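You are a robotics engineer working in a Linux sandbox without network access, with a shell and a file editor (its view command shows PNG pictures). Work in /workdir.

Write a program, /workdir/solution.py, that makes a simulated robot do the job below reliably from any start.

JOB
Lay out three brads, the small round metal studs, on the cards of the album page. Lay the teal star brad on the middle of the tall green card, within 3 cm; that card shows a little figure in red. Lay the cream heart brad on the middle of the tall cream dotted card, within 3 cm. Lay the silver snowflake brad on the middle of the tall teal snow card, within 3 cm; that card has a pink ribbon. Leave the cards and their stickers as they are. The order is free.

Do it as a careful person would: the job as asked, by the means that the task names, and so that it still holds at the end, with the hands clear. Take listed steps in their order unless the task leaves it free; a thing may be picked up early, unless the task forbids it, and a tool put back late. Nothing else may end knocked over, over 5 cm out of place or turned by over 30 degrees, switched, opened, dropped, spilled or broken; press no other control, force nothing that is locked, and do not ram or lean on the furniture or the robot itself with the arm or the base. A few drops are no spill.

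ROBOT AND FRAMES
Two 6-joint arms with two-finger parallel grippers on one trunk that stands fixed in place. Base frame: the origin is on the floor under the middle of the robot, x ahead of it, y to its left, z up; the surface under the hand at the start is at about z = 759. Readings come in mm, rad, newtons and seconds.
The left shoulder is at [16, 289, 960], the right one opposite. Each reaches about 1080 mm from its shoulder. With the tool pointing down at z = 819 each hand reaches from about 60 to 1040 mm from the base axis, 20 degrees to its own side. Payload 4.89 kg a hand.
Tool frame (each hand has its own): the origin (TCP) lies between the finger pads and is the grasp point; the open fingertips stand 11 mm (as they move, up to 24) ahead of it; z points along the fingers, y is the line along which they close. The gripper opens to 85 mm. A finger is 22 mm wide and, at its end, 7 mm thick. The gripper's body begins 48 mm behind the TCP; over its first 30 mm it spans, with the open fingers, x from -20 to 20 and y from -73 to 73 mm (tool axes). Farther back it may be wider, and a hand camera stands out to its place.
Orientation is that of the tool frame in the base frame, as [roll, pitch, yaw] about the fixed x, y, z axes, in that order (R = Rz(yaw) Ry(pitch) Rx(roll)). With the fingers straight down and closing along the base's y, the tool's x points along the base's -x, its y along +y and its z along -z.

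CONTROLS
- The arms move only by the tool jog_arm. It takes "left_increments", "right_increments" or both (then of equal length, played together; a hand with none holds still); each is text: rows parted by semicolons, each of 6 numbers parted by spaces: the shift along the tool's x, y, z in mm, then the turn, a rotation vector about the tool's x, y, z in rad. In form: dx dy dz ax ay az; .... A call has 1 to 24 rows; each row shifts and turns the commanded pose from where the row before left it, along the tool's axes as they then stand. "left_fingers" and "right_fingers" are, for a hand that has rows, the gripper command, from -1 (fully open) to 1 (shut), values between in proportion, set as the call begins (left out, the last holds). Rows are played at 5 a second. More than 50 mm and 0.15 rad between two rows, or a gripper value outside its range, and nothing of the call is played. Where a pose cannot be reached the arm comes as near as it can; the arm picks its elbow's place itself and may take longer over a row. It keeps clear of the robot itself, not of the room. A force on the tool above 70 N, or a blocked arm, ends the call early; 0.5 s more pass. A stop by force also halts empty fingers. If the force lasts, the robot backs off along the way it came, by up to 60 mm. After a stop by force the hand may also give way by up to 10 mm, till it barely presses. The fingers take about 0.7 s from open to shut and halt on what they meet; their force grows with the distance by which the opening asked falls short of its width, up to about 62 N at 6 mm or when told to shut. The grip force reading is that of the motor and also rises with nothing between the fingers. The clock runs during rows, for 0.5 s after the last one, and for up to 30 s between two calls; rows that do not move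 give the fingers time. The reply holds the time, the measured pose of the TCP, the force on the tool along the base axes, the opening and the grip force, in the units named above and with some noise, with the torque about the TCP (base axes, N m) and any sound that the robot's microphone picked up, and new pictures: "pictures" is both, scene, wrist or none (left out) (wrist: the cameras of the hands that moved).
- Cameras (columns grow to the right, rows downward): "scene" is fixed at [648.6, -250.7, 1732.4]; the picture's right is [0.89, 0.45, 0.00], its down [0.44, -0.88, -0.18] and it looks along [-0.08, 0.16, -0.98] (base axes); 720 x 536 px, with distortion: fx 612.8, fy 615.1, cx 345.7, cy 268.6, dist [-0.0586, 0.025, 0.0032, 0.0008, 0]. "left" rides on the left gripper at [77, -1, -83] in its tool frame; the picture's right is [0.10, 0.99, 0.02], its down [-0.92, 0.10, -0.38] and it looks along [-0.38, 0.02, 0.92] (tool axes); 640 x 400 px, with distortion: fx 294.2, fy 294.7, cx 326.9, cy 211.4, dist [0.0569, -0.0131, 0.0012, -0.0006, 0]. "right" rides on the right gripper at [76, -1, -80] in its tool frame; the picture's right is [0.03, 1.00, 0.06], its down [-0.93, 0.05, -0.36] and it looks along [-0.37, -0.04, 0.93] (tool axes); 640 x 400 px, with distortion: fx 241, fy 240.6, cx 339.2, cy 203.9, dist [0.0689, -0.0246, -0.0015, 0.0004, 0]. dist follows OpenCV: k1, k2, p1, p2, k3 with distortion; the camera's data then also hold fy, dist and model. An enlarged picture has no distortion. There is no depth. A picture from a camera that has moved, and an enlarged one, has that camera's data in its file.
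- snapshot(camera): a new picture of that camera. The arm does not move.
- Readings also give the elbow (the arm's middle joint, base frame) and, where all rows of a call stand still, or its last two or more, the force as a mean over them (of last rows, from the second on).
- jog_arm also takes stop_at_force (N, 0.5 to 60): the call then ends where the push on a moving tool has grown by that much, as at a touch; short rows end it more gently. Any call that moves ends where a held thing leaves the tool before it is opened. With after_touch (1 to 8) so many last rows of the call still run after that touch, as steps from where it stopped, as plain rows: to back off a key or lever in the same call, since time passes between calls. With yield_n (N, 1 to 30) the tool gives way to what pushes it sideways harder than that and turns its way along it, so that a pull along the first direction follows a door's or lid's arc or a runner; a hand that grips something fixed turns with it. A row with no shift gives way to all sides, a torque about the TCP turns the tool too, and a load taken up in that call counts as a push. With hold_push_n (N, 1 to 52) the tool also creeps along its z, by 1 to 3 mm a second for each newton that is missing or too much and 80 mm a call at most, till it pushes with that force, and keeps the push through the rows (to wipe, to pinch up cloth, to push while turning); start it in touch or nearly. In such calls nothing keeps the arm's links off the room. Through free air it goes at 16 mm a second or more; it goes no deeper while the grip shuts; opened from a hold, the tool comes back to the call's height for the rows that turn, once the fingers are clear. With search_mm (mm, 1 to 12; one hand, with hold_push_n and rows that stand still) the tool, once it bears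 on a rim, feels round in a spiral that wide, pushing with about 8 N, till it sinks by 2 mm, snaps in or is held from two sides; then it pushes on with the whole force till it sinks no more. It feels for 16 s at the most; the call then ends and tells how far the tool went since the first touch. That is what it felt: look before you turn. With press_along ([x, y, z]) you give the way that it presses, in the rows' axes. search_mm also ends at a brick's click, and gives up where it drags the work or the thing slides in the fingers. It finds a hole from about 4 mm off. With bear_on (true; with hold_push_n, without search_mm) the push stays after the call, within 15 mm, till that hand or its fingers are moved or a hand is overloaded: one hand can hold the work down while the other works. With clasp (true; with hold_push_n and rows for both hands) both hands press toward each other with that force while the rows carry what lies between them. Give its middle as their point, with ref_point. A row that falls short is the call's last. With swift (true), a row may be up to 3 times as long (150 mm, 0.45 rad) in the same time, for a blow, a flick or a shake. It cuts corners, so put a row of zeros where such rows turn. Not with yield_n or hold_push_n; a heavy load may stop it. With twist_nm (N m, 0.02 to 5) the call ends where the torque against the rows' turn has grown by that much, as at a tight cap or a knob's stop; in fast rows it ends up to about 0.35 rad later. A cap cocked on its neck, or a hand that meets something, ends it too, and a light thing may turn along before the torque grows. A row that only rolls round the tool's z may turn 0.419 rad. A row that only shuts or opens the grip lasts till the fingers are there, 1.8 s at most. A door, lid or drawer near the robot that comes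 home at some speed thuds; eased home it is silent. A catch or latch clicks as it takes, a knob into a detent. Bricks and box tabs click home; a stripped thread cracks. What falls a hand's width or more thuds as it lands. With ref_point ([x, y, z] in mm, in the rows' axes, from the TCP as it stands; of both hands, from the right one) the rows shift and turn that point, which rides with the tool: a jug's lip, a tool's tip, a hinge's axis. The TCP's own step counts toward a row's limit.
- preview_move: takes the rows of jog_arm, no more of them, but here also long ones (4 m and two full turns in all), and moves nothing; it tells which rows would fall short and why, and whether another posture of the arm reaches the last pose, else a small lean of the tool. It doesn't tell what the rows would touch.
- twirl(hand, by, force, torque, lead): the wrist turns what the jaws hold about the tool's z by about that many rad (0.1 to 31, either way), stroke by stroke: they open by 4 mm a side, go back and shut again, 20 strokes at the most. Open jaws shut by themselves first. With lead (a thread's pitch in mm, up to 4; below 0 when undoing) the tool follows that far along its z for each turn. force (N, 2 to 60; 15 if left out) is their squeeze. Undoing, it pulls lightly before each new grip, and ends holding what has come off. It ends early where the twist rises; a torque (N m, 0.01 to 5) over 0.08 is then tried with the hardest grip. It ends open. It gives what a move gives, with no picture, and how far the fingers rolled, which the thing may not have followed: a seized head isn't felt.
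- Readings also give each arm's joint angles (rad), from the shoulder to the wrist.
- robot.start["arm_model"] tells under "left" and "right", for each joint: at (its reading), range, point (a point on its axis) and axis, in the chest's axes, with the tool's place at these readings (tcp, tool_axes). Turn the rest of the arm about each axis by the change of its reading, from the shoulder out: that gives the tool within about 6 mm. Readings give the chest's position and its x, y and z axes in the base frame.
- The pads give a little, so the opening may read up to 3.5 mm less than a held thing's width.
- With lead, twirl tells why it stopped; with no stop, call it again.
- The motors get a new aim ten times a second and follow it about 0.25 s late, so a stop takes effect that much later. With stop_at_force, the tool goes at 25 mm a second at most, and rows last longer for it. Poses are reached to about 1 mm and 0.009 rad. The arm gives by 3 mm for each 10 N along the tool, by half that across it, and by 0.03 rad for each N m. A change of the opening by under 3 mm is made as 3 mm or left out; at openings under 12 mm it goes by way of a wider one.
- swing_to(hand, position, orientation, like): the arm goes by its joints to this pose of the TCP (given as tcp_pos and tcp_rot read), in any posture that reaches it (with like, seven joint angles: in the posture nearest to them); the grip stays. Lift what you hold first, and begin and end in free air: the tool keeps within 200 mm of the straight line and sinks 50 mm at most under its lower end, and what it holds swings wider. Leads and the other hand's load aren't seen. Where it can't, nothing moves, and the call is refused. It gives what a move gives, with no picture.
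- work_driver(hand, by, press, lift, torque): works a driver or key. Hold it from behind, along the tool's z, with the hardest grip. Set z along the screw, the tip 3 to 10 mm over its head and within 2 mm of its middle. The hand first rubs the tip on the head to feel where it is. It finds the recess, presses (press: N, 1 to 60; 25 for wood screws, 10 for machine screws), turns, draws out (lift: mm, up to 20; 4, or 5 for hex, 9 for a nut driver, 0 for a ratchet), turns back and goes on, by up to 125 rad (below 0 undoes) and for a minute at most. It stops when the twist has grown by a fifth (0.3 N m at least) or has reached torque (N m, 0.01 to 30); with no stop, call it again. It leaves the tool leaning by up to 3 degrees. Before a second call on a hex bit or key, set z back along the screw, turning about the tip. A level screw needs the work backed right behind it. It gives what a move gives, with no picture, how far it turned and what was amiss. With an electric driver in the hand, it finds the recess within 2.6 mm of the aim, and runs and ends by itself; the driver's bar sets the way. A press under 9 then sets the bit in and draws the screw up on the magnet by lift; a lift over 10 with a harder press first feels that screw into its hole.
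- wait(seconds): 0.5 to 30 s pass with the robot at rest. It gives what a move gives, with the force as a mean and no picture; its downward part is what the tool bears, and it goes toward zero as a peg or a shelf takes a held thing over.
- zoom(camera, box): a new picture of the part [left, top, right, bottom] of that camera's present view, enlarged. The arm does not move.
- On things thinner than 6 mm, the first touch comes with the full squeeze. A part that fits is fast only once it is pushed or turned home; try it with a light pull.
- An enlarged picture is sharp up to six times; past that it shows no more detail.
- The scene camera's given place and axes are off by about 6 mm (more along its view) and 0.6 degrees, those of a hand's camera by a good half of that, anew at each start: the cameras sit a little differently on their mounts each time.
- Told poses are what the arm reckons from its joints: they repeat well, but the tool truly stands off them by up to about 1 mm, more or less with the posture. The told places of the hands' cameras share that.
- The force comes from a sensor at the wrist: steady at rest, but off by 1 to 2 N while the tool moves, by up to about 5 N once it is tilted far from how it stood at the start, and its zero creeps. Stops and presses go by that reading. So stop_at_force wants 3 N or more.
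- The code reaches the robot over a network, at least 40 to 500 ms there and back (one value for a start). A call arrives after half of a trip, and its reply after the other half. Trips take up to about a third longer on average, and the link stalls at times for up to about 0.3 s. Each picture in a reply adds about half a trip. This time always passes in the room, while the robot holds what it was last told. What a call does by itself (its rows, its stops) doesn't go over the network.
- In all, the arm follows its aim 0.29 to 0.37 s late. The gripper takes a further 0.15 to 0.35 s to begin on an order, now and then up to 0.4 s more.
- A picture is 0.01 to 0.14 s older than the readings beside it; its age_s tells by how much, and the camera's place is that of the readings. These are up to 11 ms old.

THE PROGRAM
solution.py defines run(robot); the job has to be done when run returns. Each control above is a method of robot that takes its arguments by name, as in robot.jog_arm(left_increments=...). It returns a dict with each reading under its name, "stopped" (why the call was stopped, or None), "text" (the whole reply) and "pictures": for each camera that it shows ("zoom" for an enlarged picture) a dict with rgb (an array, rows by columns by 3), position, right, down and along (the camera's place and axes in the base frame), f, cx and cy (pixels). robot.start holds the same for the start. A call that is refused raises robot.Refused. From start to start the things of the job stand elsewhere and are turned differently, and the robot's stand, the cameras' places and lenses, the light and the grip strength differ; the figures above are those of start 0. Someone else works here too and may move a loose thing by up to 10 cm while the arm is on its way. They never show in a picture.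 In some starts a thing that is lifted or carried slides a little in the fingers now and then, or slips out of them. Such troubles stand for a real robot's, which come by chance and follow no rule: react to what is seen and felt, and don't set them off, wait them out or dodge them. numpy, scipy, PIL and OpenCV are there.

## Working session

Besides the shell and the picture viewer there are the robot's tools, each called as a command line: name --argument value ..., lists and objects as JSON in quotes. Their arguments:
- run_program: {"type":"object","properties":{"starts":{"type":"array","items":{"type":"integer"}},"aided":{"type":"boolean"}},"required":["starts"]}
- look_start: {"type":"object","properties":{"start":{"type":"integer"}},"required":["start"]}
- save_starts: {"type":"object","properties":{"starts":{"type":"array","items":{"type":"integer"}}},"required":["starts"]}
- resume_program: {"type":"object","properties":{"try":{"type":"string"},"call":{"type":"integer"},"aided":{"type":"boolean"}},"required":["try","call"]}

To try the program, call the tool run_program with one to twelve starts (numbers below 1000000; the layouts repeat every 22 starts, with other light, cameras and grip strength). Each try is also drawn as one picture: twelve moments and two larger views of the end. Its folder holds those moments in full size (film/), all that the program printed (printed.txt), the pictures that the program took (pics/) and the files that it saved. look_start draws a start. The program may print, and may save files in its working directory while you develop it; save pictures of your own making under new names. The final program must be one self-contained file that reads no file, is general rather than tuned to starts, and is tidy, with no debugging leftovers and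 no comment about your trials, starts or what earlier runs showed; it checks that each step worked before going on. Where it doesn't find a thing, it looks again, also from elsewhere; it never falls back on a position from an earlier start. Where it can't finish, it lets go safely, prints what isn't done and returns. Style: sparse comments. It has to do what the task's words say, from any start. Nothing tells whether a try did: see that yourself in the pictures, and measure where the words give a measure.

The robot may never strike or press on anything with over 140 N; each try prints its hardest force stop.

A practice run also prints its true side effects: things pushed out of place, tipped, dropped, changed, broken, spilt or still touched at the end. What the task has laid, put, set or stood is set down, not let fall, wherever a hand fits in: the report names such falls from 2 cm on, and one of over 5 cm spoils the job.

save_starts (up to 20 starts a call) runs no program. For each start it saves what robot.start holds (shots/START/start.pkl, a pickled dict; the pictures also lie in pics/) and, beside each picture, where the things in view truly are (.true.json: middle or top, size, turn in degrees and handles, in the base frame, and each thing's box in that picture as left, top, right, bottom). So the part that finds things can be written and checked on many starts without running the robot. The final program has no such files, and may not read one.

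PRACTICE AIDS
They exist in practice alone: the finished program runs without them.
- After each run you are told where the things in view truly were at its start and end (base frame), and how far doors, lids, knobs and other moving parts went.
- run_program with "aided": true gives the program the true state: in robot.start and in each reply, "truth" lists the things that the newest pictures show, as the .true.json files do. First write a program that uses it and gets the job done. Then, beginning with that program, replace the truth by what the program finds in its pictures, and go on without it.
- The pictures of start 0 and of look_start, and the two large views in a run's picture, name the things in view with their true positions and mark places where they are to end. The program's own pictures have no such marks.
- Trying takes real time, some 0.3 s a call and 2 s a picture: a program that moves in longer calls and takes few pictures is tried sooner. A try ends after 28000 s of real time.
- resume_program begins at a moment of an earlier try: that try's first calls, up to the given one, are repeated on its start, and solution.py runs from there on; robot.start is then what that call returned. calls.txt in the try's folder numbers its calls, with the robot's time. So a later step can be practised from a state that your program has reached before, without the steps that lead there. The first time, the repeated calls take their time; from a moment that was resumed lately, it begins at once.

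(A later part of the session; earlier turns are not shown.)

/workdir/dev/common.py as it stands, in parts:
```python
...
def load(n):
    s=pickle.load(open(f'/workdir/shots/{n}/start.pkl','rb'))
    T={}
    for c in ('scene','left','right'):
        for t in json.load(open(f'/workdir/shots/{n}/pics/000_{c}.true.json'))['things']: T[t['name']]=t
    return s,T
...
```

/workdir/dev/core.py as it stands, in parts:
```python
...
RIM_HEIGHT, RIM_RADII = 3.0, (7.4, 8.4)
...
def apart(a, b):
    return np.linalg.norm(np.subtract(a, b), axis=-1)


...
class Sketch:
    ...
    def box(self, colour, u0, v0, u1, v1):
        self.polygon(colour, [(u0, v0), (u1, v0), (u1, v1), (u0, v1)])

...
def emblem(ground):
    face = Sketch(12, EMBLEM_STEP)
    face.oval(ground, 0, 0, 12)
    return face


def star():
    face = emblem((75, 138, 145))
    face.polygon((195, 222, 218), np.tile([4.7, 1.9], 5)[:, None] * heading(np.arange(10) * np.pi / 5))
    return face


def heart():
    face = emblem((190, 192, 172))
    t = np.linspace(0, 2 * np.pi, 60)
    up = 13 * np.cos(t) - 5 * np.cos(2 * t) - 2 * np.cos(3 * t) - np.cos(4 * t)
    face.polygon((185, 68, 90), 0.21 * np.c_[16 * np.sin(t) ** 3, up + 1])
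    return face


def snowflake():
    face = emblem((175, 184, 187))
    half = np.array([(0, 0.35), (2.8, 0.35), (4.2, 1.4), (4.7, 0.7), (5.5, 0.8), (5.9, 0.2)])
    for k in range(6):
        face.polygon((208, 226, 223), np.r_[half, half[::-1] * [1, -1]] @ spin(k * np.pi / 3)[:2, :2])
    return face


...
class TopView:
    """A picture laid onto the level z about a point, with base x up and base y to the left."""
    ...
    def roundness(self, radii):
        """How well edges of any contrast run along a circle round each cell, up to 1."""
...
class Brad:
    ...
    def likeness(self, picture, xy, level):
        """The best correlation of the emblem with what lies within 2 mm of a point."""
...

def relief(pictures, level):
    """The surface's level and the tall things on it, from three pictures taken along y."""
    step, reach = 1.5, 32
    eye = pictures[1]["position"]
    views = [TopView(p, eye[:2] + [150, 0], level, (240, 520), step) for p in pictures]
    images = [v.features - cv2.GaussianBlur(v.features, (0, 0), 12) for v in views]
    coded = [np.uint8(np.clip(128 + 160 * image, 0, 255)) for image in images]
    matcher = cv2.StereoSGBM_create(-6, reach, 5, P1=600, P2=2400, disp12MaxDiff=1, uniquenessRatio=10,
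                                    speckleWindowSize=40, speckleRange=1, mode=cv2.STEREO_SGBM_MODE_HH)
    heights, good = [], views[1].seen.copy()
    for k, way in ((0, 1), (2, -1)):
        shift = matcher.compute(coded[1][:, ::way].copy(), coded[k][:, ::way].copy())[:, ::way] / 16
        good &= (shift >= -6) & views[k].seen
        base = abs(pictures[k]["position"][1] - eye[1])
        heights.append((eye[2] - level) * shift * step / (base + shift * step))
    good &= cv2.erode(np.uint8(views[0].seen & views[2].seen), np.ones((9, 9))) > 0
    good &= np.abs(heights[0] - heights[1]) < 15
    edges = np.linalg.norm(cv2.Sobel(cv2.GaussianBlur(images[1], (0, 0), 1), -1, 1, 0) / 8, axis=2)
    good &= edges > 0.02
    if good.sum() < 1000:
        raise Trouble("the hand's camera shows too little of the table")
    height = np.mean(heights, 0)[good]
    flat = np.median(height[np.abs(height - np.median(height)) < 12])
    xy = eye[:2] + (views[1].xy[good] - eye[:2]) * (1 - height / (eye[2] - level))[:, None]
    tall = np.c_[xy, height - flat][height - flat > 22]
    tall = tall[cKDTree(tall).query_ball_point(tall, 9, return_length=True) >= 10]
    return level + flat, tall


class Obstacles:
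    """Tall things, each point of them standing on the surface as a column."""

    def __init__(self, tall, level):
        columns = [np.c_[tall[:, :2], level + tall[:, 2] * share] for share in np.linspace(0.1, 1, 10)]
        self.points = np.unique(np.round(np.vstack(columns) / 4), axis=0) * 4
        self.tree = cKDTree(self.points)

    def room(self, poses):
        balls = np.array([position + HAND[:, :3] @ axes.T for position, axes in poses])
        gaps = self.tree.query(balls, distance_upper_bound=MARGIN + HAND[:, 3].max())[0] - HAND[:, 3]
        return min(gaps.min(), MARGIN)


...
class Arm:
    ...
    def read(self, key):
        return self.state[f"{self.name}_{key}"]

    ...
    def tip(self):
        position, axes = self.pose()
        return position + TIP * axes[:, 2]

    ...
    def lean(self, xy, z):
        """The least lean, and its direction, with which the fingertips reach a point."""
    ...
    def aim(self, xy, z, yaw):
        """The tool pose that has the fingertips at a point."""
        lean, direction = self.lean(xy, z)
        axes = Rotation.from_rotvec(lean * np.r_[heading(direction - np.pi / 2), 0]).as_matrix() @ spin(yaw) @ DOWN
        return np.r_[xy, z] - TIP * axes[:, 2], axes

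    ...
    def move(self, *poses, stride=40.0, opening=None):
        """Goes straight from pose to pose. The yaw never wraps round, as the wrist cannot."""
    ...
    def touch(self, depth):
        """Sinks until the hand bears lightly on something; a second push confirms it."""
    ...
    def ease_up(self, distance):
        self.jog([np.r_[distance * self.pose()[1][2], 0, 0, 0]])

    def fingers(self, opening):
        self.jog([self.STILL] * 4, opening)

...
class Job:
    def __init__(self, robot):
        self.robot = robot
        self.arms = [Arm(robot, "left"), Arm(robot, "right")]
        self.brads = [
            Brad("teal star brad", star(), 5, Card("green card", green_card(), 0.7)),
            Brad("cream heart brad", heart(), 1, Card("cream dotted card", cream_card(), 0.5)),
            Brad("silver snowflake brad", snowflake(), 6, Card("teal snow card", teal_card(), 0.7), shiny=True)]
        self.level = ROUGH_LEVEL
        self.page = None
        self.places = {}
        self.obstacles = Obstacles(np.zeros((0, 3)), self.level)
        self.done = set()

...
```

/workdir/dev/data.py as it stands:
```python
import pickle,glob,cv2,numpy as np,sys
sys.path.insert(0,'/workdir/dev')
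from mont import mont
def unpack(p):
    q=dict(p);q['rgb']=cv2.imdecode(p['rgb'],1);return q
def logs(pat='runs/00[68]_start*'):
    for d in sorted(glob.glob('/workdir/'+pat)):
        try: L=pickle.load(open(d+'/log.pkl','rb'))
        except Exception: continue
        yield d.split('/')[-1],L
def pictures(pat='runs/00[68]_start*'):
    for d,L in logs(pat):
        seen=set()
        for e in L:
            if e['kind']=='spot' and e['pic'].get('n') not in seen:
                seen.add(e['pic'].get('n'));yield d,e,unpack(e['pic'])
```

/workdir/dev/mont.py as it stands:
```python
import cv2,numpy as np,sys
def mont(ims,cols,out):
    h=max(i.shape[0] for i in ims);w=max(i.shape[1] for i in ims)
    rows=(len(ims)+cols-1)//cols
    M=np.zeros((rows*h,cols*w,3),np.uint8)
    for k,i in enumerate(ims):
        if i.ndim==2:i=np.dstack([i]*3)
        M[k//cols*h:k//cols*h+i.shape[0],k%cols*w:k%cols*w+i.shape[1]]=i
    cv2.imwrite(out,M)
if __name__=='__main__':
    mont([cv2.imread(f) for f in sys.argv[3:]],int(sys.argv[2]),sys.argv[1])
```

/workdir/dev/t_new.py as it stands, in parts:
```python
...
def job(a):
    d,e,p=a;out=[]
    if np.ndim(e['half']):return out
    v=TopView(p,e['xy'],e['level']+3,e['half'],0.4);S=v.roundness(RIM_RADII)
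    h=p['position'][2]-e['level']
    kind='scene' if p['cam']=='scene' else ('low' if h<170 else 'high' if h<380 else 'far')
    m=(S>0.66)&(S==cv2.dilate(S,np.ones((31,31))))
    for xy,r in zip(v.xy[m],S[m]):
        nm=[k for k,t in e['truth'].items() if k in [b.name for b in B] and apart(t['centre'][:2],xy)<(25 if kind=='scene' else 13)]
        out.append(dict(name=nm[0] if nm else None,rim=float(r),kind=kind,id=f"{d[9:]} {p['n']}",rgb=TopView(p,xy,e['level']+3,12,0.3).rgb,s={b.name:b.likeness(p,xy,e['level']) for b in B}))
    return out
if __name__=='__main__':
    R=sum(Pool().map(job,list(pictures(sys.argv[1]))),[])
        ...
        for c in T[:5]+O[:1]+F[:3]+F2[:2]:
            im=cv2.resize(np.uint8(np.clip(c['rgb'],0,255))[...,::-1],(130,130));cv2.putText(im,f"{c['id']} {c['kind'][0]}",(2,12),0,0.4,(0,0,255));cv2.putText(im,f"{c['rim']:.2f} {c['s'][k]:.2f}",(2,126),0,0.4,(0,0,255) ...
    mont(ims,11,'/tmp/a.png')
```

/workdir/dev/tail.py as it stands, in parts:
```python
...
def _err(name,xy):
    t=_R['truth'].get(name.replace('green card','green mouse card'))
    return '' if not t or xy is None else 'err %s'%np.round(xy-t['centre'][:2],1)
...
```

View /tmp/a.png

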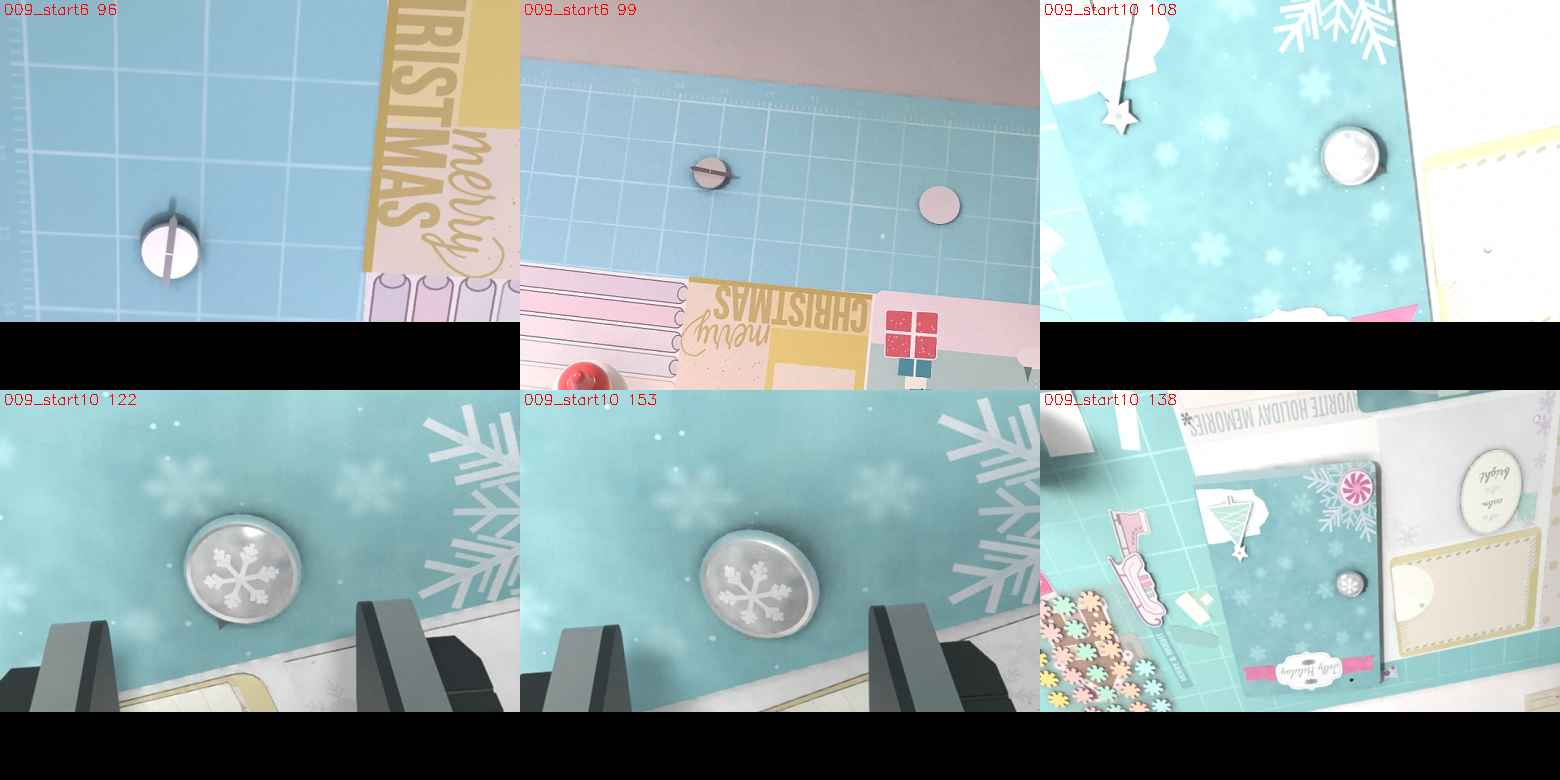

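```bash
cd /workdir/dev && cat > q.py <<'E'
from data import *
from core import *
import core
L=pickle.load(open('/workdir/runs/009_start10/log.pkl','rb'))
last=None
for e in L:
    if e['kind']=='spot' and e['pic']['n'] in (95,96,97,107,122,138,153,160,175):
        print(e['pic']['n'],*[(k[-10:],t['centre'],t.get('tilt'),t.get('foot_top_z')) for k,t in e['truth'].items() if k in('silver snowflake brad','teal snow card')])
src=open('core.py').read();i=src.index('def relief');j=src.index('class Obstacles')
s=src[i:j].replace('return level + flat, tall','return [round(level+np.median(h[good]),1) for h in heights]')
exec(s)
for d,L in logs('runs/009_start*'):
    out=[]
    for e in L:
        if e['kind']=='relief':
            P=[unpack(p) for p in e['pics']];z=e['truth']['green mouse card']['centre'][2]
            out.append((P[0]['cam'][0],*[round(float(v-z)) for v in relief(P,e['level'])]))
    print(d,out[:7])
E
python q.py; grep -B4 relief ../runs/009_start19/log.txt | sed -n 19,30p | cut -c1-100;  grep -B4 relief ../runs/009_start6/log.txt | cut -c1-100 | head -18
```

```text
95 ('flake brad', [600.0, -44.0, 755.0], 0, [753.0, 758.0]) (' snow card', [913.0, -38.0, 753.0], 0, [753.0, 753.0])
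97 ('flake brad', [600.0, -44.0, 755.0], 0, [753.0, 758.0]) (' snow card', [913.0, -38.0, 753.0], 0, [753.0, 753.0])
107 ('flake brad', [901.0, -9.0, 757.0], 8, [753.0, 761.0]) (' snow card', [913.0, -40.0, 754.0], 1, [753.0, 755.0])
122 ('flake brad', [901.0, -9.0, 757.0], 8, [753.0, 761.0]) (' snow card', [913.0, -40.0, 754.0], 1, [753.0, 755.0])
138 ('flake brad', [917.0, -14.0, 760.0], 12, [756.0, 765.0]) (' snow card', [924.0, -46.0, 755.0], 3, [753.0, 758.0])
153 ('flake brad', [917.0, -14.0, 760.0], 12, [756.0, 765.0]) (' snow card', [924.0, -46.0, 755.0], 3, [753.0, 758.0])
160 ('flake brad', [922.0, -16.0, 757.0], 9, [752.0, 761.0]) (' snow card', [928.0, -49.0, 754.0], 0, [753.0, 754.0])
175 ('flake brad', [922.0, -16.0, 757.0], 9, [752.0, 761.0]) (' snow card', [928.0, -49.0, 754.0], 0, [753.0, 754.0])
009_start10 [('l', 8, 8), ('l', 8, 8), ('r', 8, 7), ('r', 7, 7), ('r', 8, 7), ('r', 8, 6), ('r', 6, 6)]
009_start19 [('l', 1, 10), ('l', 0, 2), ('l', 1, 0), ('r', 17, 16), ('r', 13, 2)]
009_start21 [('l', 3, 3), ('l', 2, 0), ('r', 1, 2)]
009_start5 [('l', -2, -2), ('l', 2, -2), ('r', 1, 1)]
009_start6 [('l', 6, 10), ('l', 8, 8), ('r', -9, -10), ('r', -7, -7)]
  card 90 scene teal snow card 0.90 [ 890. -124.] err [-11.  -7.]
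91 150.9 right 11 [592.5, -57.8, 1115.7] [-3.14, 0.192, 3.138] [0.1, -0.2, -0.4] 85.2 0.1 
93 152.2 right 2 [591.9, -21.8, 1115.9] [-3.141, 0.204, -3.137] [0.9, -0.3, -0.4] 85.2 0.2 
95 153.5 right 2 [591.9, 12.4, 1116.5] [-3.142, 0.206, 3.138] [0.4, 0.0, -0.1] 85.2 0.0 
  relief 771.1 3445 121.87432860199078
--
107 178.6 right 6 [598.4, -234.7, 959.2] [-3.138, -0.002, 2.089] [0.4, 0.4, 0.5] 31.6 0.0 
108 181.4 right 10 [591.8, -56.3, 1131.1] [3.141, 0.204, 3.142] [-0.3, 0.3, 0.1] 85.2 0.1 
110 182.7 right 2 [591.5, -22.0, 1131.2] [3.141, 0.202, 3.142] [0.8, 0.0, 0.3] 85.2 0.1 
112 184.0 right 2 [592.7, 13.0, 1130.8] [-3.135, 0.199, -3.142] [0.4, -0.5, 0.4] 85.2 0.0 
  relief 757.6 3931 133.81609209009568
  brads 6 scene None | star 0.79 [ 601.  -224.6] err [  2.  -15.6] | snowflake 0.82 [ 617.4 -177.4] 
7 15.4 left 15 [605.6, -119.7, 1118.1] [3.14, 0.2, -3.14] [-0.6, 0.7, 0.4] 85.1 0.1 
9 16.9 left 2 [605.1, -85.7, 1118.9] [3.141, 0.202, -3.14] [-0.3, -0.5, 0.3] 85.1 0.0 
11 18.5 left 2 [604.9, -49.0, 1119.2] [3.14, 0.2, -3.14] [-0.4, -0.3, 0.0] 85.1 0.1 
  relief 777.7 3622 127.28979996769404
--
  card 36 scene cream dotted card 0.80 [903.  19.] err [  5. -15.]
37 73.9 left 15 [604.7, -119.9, 1139.4] [-3.136, 0.199, -3.138] [-0.7, 0.1, -0.2] 85.1 0.1 
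39 75.5 left 2 [605.2, -85.1, 1137.6] [3.138, 0.206, -3.14] [0.0, -0.3, -0.1] 85.1 0.0 
41 77.0 left 2 [605.8, -49.7, 1137.6] [3.14, 0.197, 3.134] [-0.4, -0.6, -0.1] 85.1 0.1 
  relief 778.2 4018 130.53799381814434
--
  card 66 scene teal snow card 0.88 [ 903. -187.] err [  5. -12.]
67 131.2 right 11 [605.4, -120.0, 1137.9] [-3.14, 0.197, 3.141] [0.0, -0.1, 0.3] 85.1 0.1 
69 132.8 right 2 [605.2, -85.1, 1137.9] [-3.14, 0.197, 3.14] [0.7, -0.4, -0.4] 85.1 0.0 
71 134.3 right 2 [604.6, -49.9, 1137.9] [3.136, 0.204, 3.14] [0.6, -0.3, 0.4] 85.1 0.0 
  relief 759.6 3359 129.73034910635897
--
```

```bash
cd /workdir && cat dev/base.py; sed -n 104,108p runs/009_start10/calls.txt | cut -c1-120; python - <<'E'
import pickle
s=pickle.load(open('shots/10/start.pkl','rb'));m=s['arm_model']['right']
for k in m: print(k,m[k])
L=pickle.load(open('/workdir/runs/009_start10/log.pkl','rb'))
for e in L:
    if e['kind']=='spot' and e['pic']['n'] in (95,122):
        for k,t in e['truth'].items():
            if 'snowflake brad' in k: print(t)
print([(k,t['centre'],t['size']) for k,t in L[-1]['truth'].items() if 'card' in k or 'page' in k or 'mat' in k])
E
```

```text
import numpy as np, cv2, pickle
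from scipy.spatial.transform import Rotation as Rot
DOWN=np.diag([-1.,1,-1])
def ori(yaw): return Rot.from_euler('z',yaw).as_matrix()@DOWN
class A:
    def __init__(s,robot,h): s.r=robot;s.h=h;s.last=robot.start
    @property
    def p(s): return np.array(s.last[s.h+'_tcp_pos'])
    @property
    def R(s): return Rot.from_euler('xyz',s.last[s.h+'_tcp_rot']).as_matrix()
    def jog(s,rows,fingers=None,**k):
        k[s.h+'_increments']='; '.join(' '.join('%.4f'%v for v in r) for r in rows)
        if fingers is not None:k[s.h+'_fingers']=fingers
        s.last=s.r.jog_arm(**k);L=s.last
        print(L['t'],L['stopped'],s.p,L[s.h+'_tcp_rot'],L[s.h+'_wrist_force'],L[s.h+'_opening'],L[s.h+'_grasp_force'])
        return L
    def go(s,p,R=None,step=40,**k):
        R0=s.R;R=R0 if R is None else R
        d=np.array(p)-s.p;w=Rot.from_matrix(R0.T@R).as_rotvec()
        n=int(max(1,np.ceil(np.linalg.norm(d)/step),np.ceil(np.linalg.norm(w)/.14)))
        rows=[np.r_[(R0@Rot.from_rotvec(w*i/n).as_matrix()).T@d/n,w/n] for i in range(n)]
        print('go',np.round(p,1));return s.jog(rows,**k)
104 175.1 s jog_arm
105 177.0 s jog_arm
106 178.9 s jog_arm
107 178.9 s zoom
108 179.3 s zoom
at [0.26075, 0.17925, 0.0, 1.82177, 2.00067, 1.57062, 0.26267]
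range [[-2.96706, 2.96706], [-1.65806, 1.95477], [0.0, 0.0], [0.03491, 2.86234], [-1.15192, 4.76475], [-2.96706, 2.96706], [-3.05433, 3.05433]]
point [[60.0, -420.0, 0.0], [24.4, -286.7, 0.0], [24.4, -286.7, 0.0], [131.4, -393.7, 418.2], [475.7, -301.8, 254.7], [442.9, -179.1, 254.7], [539.5, -153.4, 154.6]]
axis [[0.0, 0.0, 1.0], [-0.2578, 0.9662, 0.0], [0.0, 0.0, 0.0], [-0.2578, 0.9662, 0.0], [0.2578, -0.9662, 0.0], [-0.9662, -0.2578, 0.0004], [-0.0004, 0.0, -1.0]]
slides [False, False, False, False, False, False, False]
tcp [539.4, -153.4, 12.6]
tool_axes [[-1.0, 0.0018, 0.0004], [0.0018, 1.0, 0.0], [-0.0004, 0.0, -1.0]]
{'name': 'silver snowflake brad', 'centre': [600.0, -44.0, 755.0], 'size': [18.0, 18.0, 5.0], 'yaw': -31.0, 'tilt': 0, 'foot_top_z': [753.0, 758.0]}
{'name': 'silver snowflake brad long prong', 'centre': [605.0, -47.0, 753.0], 'moves': 'turns', 'axis': [-0.51, -0.86, 0.0], 'pivot': [600.0, -44.0, 753.0], 'now': 90.0, 'shut_open': [0.0, 90.0]}
{'name': 'silver snowflake brad short prong', 'centre': [595.0, -42.0, 753.0], 'moves': 'turns', 'axis': [0.51, 0.86, 0.0], 'pivot': [600.0, -44.0, 753.0], 'now': 90.0, 'shut_open': [0.0, 90.0]}
{'name': 'silver snowflake brad', 'centre': [901.0, -9.0, 757.0], 'size': [18.0, 18.0, 5.0], 'yaw': 60.0, 'tilt': 8, 'foot_top_z': [753.0, 761.0]}
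{'name': 'silver snowflake brad long prong', 'centre': [904.0, -4.0, 755.0], 'moves': 'turns', 'axis': [0.87, -0.48, -0.08], 'pivot': [902.0, -9.0, 755.0], 'now': 90.0, 'shut_open': [0.0, 90.0]}
{'name': 'silver snowflake brad short prong', 'centre': [899.0, -14.0, 754.0], 'moves': 'turns', 'axis': [-0.87, 0.48, 0.08], 'pivot': [901.0, -9.0, 755.0], 'now': 90.0, 'shut_open': [0.0, 90.0]}
[('green mouse card', [726.0, 142.0, 753.0], [101.0, 150.0, 0.0]), ('cream dotted card', [879.0, 168.0, 753.0], [105.0, 154.0, 0.0]), ('teal snow card', [927.0, -58.0, 753.0], [103.0, 150.0, 0.0]), ('gold christmas card', [705.0, 36.0, 754.0], [100.0, 75.0, 0.0]), ('white list card', [757.0, -56.0, 753.0], [99.0, 152.0, 0.0]), ('teal craft mat', [779.0, 37.0, 752.0], [610.0, 457.0, 2.0]), ('blue oval card', [780.0, 40.0, 754.0], [103.0, 75.0, 0.0]), ('white snowflake card', [856.0, 60.0, 753.0], [100.0, 72.0, 0.0]), ('yellow framed card', [932.0, 69.0, 753.0], [103.0, 78.0, 0.0]), ('white album page', [819.0, 55.0, 753.0], [316.0, 314.0, 0.0])]
```

```bash
cd /workdir && cat > dev/x1.py <<'E'


def T(robot,tag,names=('silver snowflake brad','teal snow card'),cam='right'):
    r=robot.snapshot(camera=cam)
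    print(tag,*[(t['centre'],t.get('yaw'),t.get('tilt'),t.get('foot_top_z')) for t in r['truth'] if t['name'] in names])
def run(robot):
    a=Arm.__new__(Arm);a.robot=robot;a.name='right';a.side=-1;a.state=robot.start;a.base=np.array([60,-420,960.])
    Arm.STRETCH=810
    xy=np.array([901.1,-9.8]);lean,d=a.lean(xy,753);print(lean,d)
    yaw=0.6
    a.move(*[a.aim(xy,753+h,yaw) for h in (160,100,50,15)],opening=32)
    a.touch(30);print(a.tip(),a.state['right_joint angles'],a.state['right_wrist_force']);a.ease_up(1.2);a.fingers(0);print(a.read('opening'));T(robot,'grip')
    for k in range(5):
        a.ease_up(4);print(a.tip()[2],a.read('opening'),a.state['stopped']);T(robot,'up')
E
cat dev/core.py dev/x1.py > solution.py
```

```text
(no output)
```

resume_program --try "009_start10" --call 105 --aided true

```text
start 10: the program ran to its end; ended at 190 s after 16 calls; force stops 0; side effects: the hand isn't clear of brad silver; picture: runs/010_start10/film.png
truly, at the start (base frame, mm): teal star brad middle [649.0, -4.0, 755.0], turned 72.0 degrees; green mouse card middle [725.0, 142.0, 753.0], turned -83.0 degrees; cream heart brad middle [606.0, 21.0, 755.0], turned 150.0 degrees; cream dotted card middle [879.0, 168.0, 753.0], turned -83.0 degrees; silver snowflake brad middle [598.0, -140.0, 755.0], turned -24.0 degrees; teal snow card middle [912.0, -37.0, 753.0], turned -83.0 degrees; small frosted pot middle [700.0, 302.0, 765.0], turned -83.0 degrees; tiny holly cutout middle [708.0, 272.0, 753.0], turned -83.0 degrees; white backing sliver middle [729.0, 259.0, 753.0], turned -83.0 degrees; white backing sliver middle [715.0, 246.0, 753.0], turned -83.0 degrees; white backing sliver middle [755.0, 261.0, 753.0], turned -83.0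 degrees; white backing sliver middle [765.0, 260.0, 753.0], turned -83.0 degrees; gingham paper scrap middle [738.0, 330.0, 753.0], turned -83.0 degrees; scalloped sticker middle [774.0, 183.0, 754.0], turned -83.0 degrees; tiny holly cutout middle [700.0, 359.0, 751.0], turned -83.0 degrees; masking tape roll middle [608.0, 237.0, 762.0], turned -83.0 degrees
truly, at the end (base frame, mm): teal star brad middle [718.0, 145.0, 756.0], turned 26.0 degrees; green mouse card middle [725.0, 142.0, 753.0], turned -83.0 degrees; cream heart brad middle [872.0, 170.0, 756.0], turned 180.0 degrees; cream dotted card middle [879.0, 169.0, 753.0], turned -83.0 degrees; silver snowflake brad middle [902.0, -10.0, 757.0], turned 60.0 degrees; teal snow card middle [910.0, -42.0, 754.0], turned -89.0 degrees; round lined sticker middle [926.0, 33.0, 754.0], turned -83.0 degrees; peppermint sticker middle [847.0, -3.0, 756.0], turned -89.0 degrees; pink ribbon sticker middle [965.0, -5.0, 755.0], turned -89.0 degrees; tree sticker middle [866.0, -76.0, 755.0], turned -89.0 degrees; jolly holiday sticker middle [967.0, -41.0, 754.0], turned -89.0 degrees; white tag sticker middle [857.0, -74.0, 754.0], turned -89.0 degrees; white snowflake card middle [857.0, 59.0, 753.0], turned -82.0 degrees; yellow framed card middle [932.0, 71.0, 753.0], turned -83.0 degrees; oval chipboard sticker middle [866.0, 76.0, 755.0], turned -82.0 degrees; pink ribbon sticker middle [966.0, -77.0, 754.0], turned -89.0 degrees
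truly, parts that move: circle punch lever turns from -15 (shut) to 1 (open) degrees: -15 at the start, -15 to -15 on the way, -15 at the end; circle punch ram slides from -14 (shut) to 2 (open) mm: -13.6 at the start, -13.6 to -13.6 on the way, -13.6 at the end
0.07 0.3111470404708945
[900.32611957  -9.62307403 754.27325711] [0.309, 1.353, 0.0, 0.321, 1.754, 1.566, -0.288] [-0.1, 0.2, 1.5]
12.4
grip ([902.0, -10.0, 759.0], 61.0, 12, [754.0, 764.0]) ([911.0, -41.0, 756.0], -86.0, 2, [753.0, 758.0])
759.0637350186774 0.0 None
up ([902.0, -10.0, 757.0], 61.0, 2, [754.0, 759.0]) ([910.0, -42.0, 754.0], -88.0, 1, [753.0, 755.0])
760.2637350186775 0.0 stopped in row 1 (right hand): the held thing left the tool; the commanded pose is now the measured one
up ([902.0, -10.0, 757.0], 60.0, 6, [753.0, 761.0]) ([910.0, -42.0, 754.0], -89.0, 1, [753.0, 755.0])
764.2637350186775 0.0 None
up ([902.0, -10.0, 757.0], 60.0, 6, [753.0, 761.0]) ([910.0, -42.0, 754.0], -89.0, 1, [753.0, 755.0])
768.1637350186775 0.0 None
up ([902.0, -10.0, 757.0], 60.0, 6, [753.0, 761.0]) ([910.0, -42.0, 754.0], -89.0, 1, [753.0, 755.0])
772.5637350186774 0.0 None
up ([902.0, -10.0, 757.0], 60.0, 6, [753.0, 761.0]) ([910.0, -42.0, 754.0], -89.0, 1, [753.0, 755.0])
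```

```bash
cd /workdir && ls runs/010_start10/pics runs/010_start10/film | tr '\n' ' '; python - <<'E'
import sys,glob;sys.path.insert(0,'dev')
from mont import *
f=sorted(glob.glob('runs/010_start10/pics/*_right.png'))
mont([cv2.resize(cv2.imread(x)[40:240,210:480],None,fx=2.4,fy=2.4,interpolation=cv2.INTER_CUBIC) for x in f[:4]],2,'/tmp/a.png')
E
```

```text
runs/010_start10/film: 00_0s.png 01_12s.png 02_28s.png 03_40s.png 04_59s.png 05_72s.png 06_89s.png 07_103s.png 08_129s.png 09_146s.png 10_177s.png 11_190s.png  runs/010_start10/pics: 137_right.json 137_right.png 140_right.json 140_right.png 142_right.json 142_right.png 144_right.json 144_right.png 146_right.json 146_right.png 148_right.json 148_right.png 
```

View /tmp/a.png

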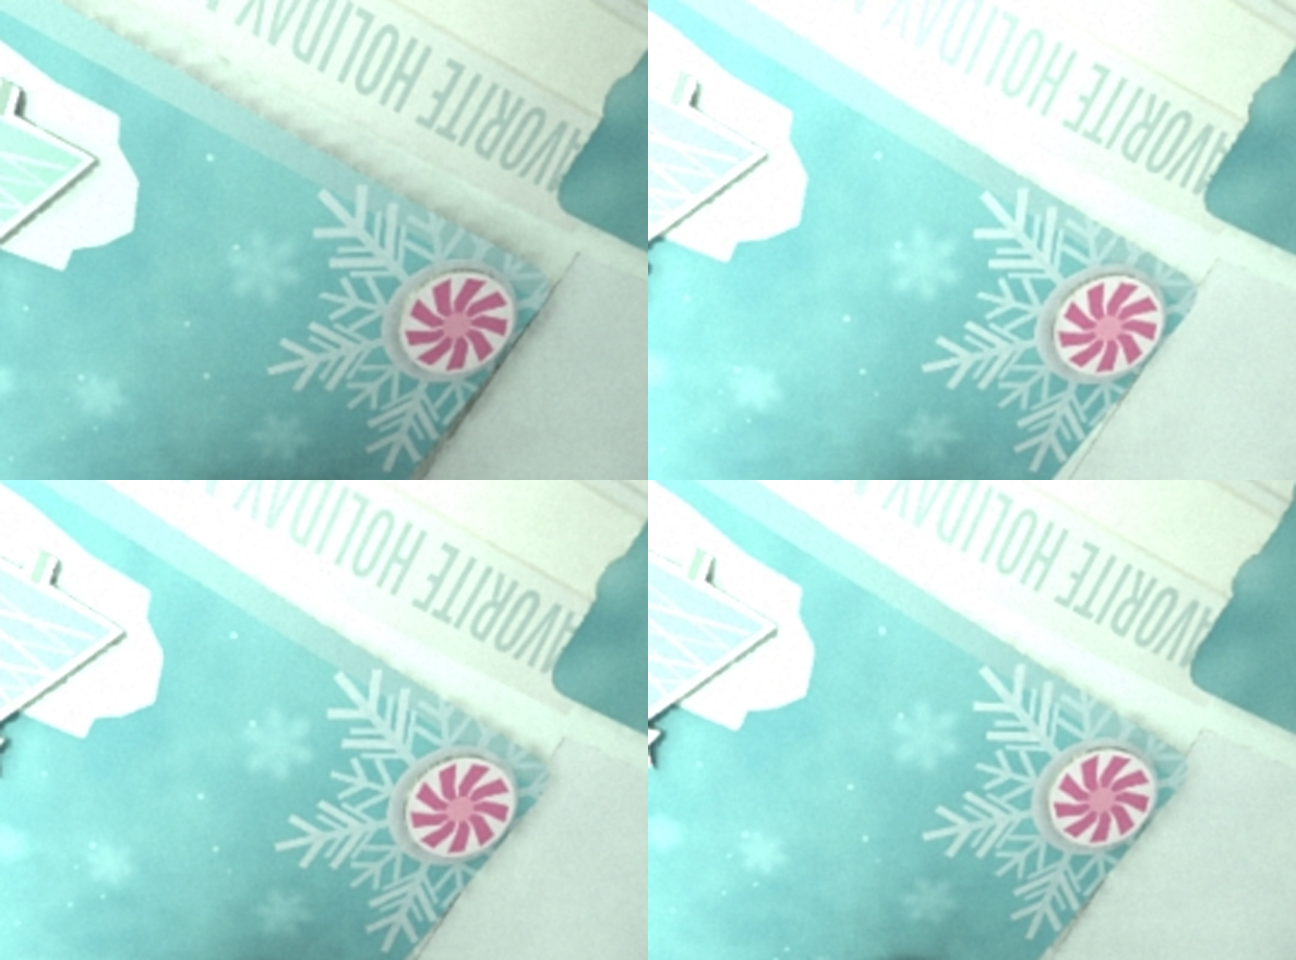

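```bash
cd /workdir && python - <<'E'
import sys,glob;sys.path.insert(0,'dev')
from mont import *
f=sorted(glob.glob('runs/010_start10/pics/*_right.png'))
print(cv2.imread(f[0]).shape)
mont([cv2.imread(x) for x in (f[0],f[4])],2,'/tmp/a.png')
E
```

```text
(400, 640, 3)
```

View /tmp/a.png

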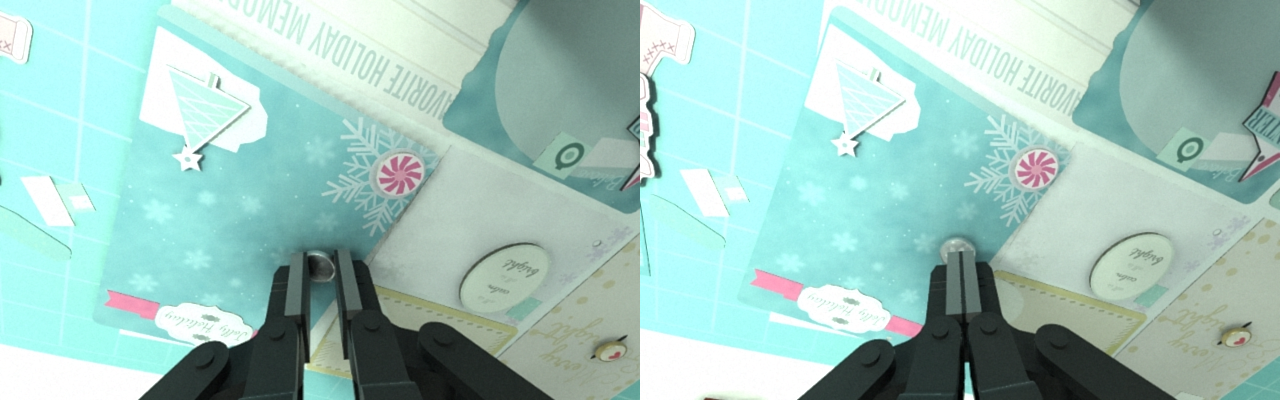

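```bash
cd /workdir && python - <<'E'
s=open('dev/x1.py').read()
i=s.index("    a.move(*[a.aim")
s=s[:i]+'''    a.move(*[a.aim(xy,753+h,yaw) for h in (160,100,50,15)],opening=0)
    a.touch(30);print(a.tip(),a.state['right_wrist_force']);T(robot,'pressed')
    a.ease_up(12);a.fingers(32);T(robot,'free')
    a.touch(30);print(a.tip(),a.state['right_wrist_force']);T(robot,'touch');a.ease_up(1.2);a.fingers(0);print(a.read('opening'));T(robot,'grip')
    for k in range(2):
        a.ease_up(8);print(a.tip()[2],a.read('opening'),a.state['stopped']);T(robot,'up')
'''
open('dev/x1.py','w').write(s)
E
cat dev/core.py dev/x1.py > solution.py
```

```text
(no output)
```

resume_program --try "009_start10" --call 105 --aided true

```text
start 10: the program ran to its end; ended at 196 s after 18 calls; force stops 0; side effects: brad silver is still touched; brad silver prong a is still touched; picture: runs/011_start10/film.png
truly, at the start (base frame, mm): teal star brad middle [649.0, -4.0, 755.0], turned 72.0 degrees; green mouse card middle [725.0, 142.0, 753.0], turned -83.0 degrees; cream heart brad middle [606.0, 21.0, 755.0], turned 150.0 degrees; cream dotted card middle [879.0, 168.0, 753.0], turned -83.0 degrees; silver snowflake brad middle [598.0, -140.0, 755.0], turned -24.0 degrees; teal snow card middle [912.0, -37.0, 753.0], turned -83.0 degrees; small frosted pot middle [700.0, 302.0, 765.0], turned -83.0 degrees; tiny holly cutout middle [708.0, 272.0, 753.0], turned -83.0 degrees; white backing sliver middle [729.0, 259.0, 753.0], turned -83.0 degrees; white backing sliver middle [715.0, 246.0, 753.0], turned -83.0 degrees; white backing sliver middle [755.0, 261.0, 753.0], turned -83.0 degrees; white backing sliver middle [765.0, 260.0, 753.0],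 turned -83.0 degrees; gingham paper scrap middle [738.0, 330.0, 753.0], turned -83.0 degrees; scalloped sticker middle [774.0, 183.0, 754.0], turned -83.0 degrees; tiny holly cutout middle [700.0, 359.0, 751.0], turned -83.0 degrees; masking tape roll middle [608.0, 237.0, 762.0], turned -83.0 degrees
truly, at the end (base frame, mm): teal star brad middle [717.0, 145.0, 756.0], turned 25.0 degrees; green mouse card middle [725.0, 142.0, 753.0], turned -84.0 degrees; cream heart brad middle [870.0, 172.0, 756.0], turned 180.0 degrees; cream dotted card middle [877.0, 170.0, 753.0], turned -83.0 degrees; silver snowflake brad middle [902.0, -9.0, 768.0], turned 39.0 degrees; teal snow card middle [907.0, -37.0, 753.0], turned -85.0 degrees; round lined sticker middle [930.0, 32.0, 754.0], turned -84.0 degrees; peppermint sticker middle [842.0, -2.0, 755.0], turned -85.0 degrees; pink ribbon sticker middle [960.0, 3.0, 754.0], turned -85.0 degrees; jolly holiday sticker middle [964.0, -33.0, 754.0], turned -85.0 degrees; tree sticker middle [865.0, -73.0, 754.0], turned -85.0 degrees; white tag sticker middle [857.0, -72.0, 754.0], turned -85.0 degrees; white snowflake card middle [855.0, 62.0, 753.0], turned -84.0 degrees; yellow framed card middle [938.0, 70.0, 753.0], turned -84.0 degrees; pink ribbon sticker middle [966.0, -69.0, 754.0], turned -85.0 degrees; oval chipboard sticker middle [865.0, 78.0, 755.0], turned -84.0 degrees
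truly, parts that move: silver snowflake brad short prong turns from 0 (shut) to 90 (open) degrees: 76.3 at the start, 76.3 to 76.3 on the way, 76.3 at the end
0.07 0.3111470404708945
[900.3996892   -8.98421749 758.1724796 ] [0.4, 0.2, 1.5]
pressed ([902.0, -9.0, 756.0], 71.0, 4, [753.0, 760.0]) ([916.0, -40.0, 753.0], -79.0, 0, [753.0, 754.0])
free ([902.0, -9.0, 757.0], 71.0, 5, [753.0, 761.0]) ([915.0, -40.0, 754.0], -79.0, 0, [753.0, 754.0])
[900.0996892  -10.28421749 753.9724796 ] [-0.1, 0.0, 0.6]
touch ([902.0, -9.0, 757.0], 71.0, 5, [753.0, 761.0]) ([915.0, -40.0, 754.0], -79.0, 1, [753.0, 756.0])
5.6
grip ([903.0, -9.0, 762.0], 42.0, 65, [750.0, 774.0]) ([909.0, -38.0, 753.0], -86.0, 0, [753.0, 753.0])
764.2732571092582 4.8 None
up ([902.0, -9.0, 762.0], 40.0, 72, [750.0, 774.0]) ([908.0, -37.0, 753.0], -85.0, 0, [753.0, 754.0])
770.1654370695112 4.8 None
up ([902.0, -9.0, 768.0], 39.0, 75, [756.0, 780.0]) ([907.0, -37.0, 753.0], -85.0, 0, [753.0, 753.0])
```

```bash
cd /workdir/dev && cat > t_back.py <<'E'
from data import *
from core import *
from multiprocessing import Pool
cv2.setNumThreads(1)
def prongs():
    face=emblem((200,200,200));face.box((120,120,120),-12,-1.2,12,1.2);return face
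B=[Brad("teal star brad",star(),5,None),Brad("cream heart brad",heart(),1,None),Brad("silver snowflake brad",snowflake(),6,None),Brad('back',prongs(),1,None)]
def job(a):
    d,e,p=a;out=[]
    if np.ndim(e['half']):return out
    v=TopView(p,e['xy'],e['level']+3,e['half'],0.4);S0=v.roundness(RIM_RADII);S=np.maximum(S0,v.roundness((9.1,)))
    h=p['position'][2]-e['level']
    kind='scene' if p['cam']=='scene' else ('low' if h<170 else 'high' if h<380 else 'far')
    m=(S>0.62)&(S==cv2.dilate(S,np.ones((31,31))))
    for xy,r,r0 in zip(v.xy[m],S[m],cv2.dilate(S0,np.ones((7,7)))[m]):
        nm=[k if t['tilt']<90 else 'back' for k,t in e['truth'].items() if k in [b.name for b in B] and apart(t['centre'][:2],xy)<(25 if kind=='scene' else 15)]
        out.append(dict(name=nm[0] if nm else None,rim=float(r),r0=float(r0),kind=kind,id=f"{d[9:]} {p['n']}",rgb=TopView(p,xy,e['level']+3,14,0.3).rgb,s={b.name:b.likeness(p,xy,e['level']) for b in B}))
    return out
if __name__=='__main__':
    R=sum(Pool().map(job,[a for a in pictures(sys.argv[1]) if a[2]['n']<240]),[])
    np.set_printoptions(precision=2,suppress=True,linewidth=160);ims=[];k='back'
    T=sorted([c for c in R if c['name']==k and c['kind']!='far'],key=lambda c:c['s'][k])
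    O=sorted([c for c in R if c['name'] and c['name']!=k],key=lambda c:-c['s'][k])
    F=sorted([c for c in R if not c['name']],key=lambda c:-c['s'][k]);F2=[c for c in F if c['rim']>0.7]
    F3=sorted(F2,key=lambda c:-max(list(c['s'].values())[:3]));F4=sorted(F,key=lambda c:-c['rim'])
    print(np.array([[c['rim'],c['r0'],*c['s'].values()] for c in T]));print(np.array([list(c['s'].values()) for c in F3[:4]]))
    for c in T[:11]+O[:3]+F[:8]+F2[:6]+F3[:5]+F4[:33:3]:
        im=cv2.resize(np.uint8(np.clip(c['rgb'],0,255))[...,::-1],(130,130));cv2.putText(im,f"{c['id']} {c['kind'][0]}",(2,12),0,0.4,(0,0,255));cv2.putText(im,f"{c['rim']:.2f} {c['r0']:.2f} {c['s'][k]:.2f}",(2,126),0,0.4,(0,0,255));ims.append(im)
    mont(ims,11,'/tmp/a.png')
E
time python t_back.py 'runs/009_start*'
```

```text
[[0.72 0.65 0.28 0.37 0.32 0.74]
 [0.73 0.66 0.29 0.38 0.31 0.74]
 [0.74 0.66 0.31 0.37 0.32 0.75]
 [0.74 0.66 0.29 0.38 0.32 0.75]
 [0.82 0.8  0.22 0.4  0.34 0.78]
 [0.69 0.64 0.29 0.39 0.36 0.79]
 [0.7  0.63 0.27 0.37 0.39 0.8 ]
 [0.84 0.8  0.15 0.38 0.37 0.8 ]
 [0.83 0.79 0.18 0.41 0.35 0.8 ]
 [0.72 0.65 0.28 0.4  0.35 0.81]]
[[0.33 0.58 0.24 0.45]
 [0.24 0.55 0.24 0.44]
 [0.25 0.55 0.26 0.42]
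 [0.45 0.43 0.19 0.39]]
real	0m37.917s
user	1m3.890s
sys	0m3.315s
```

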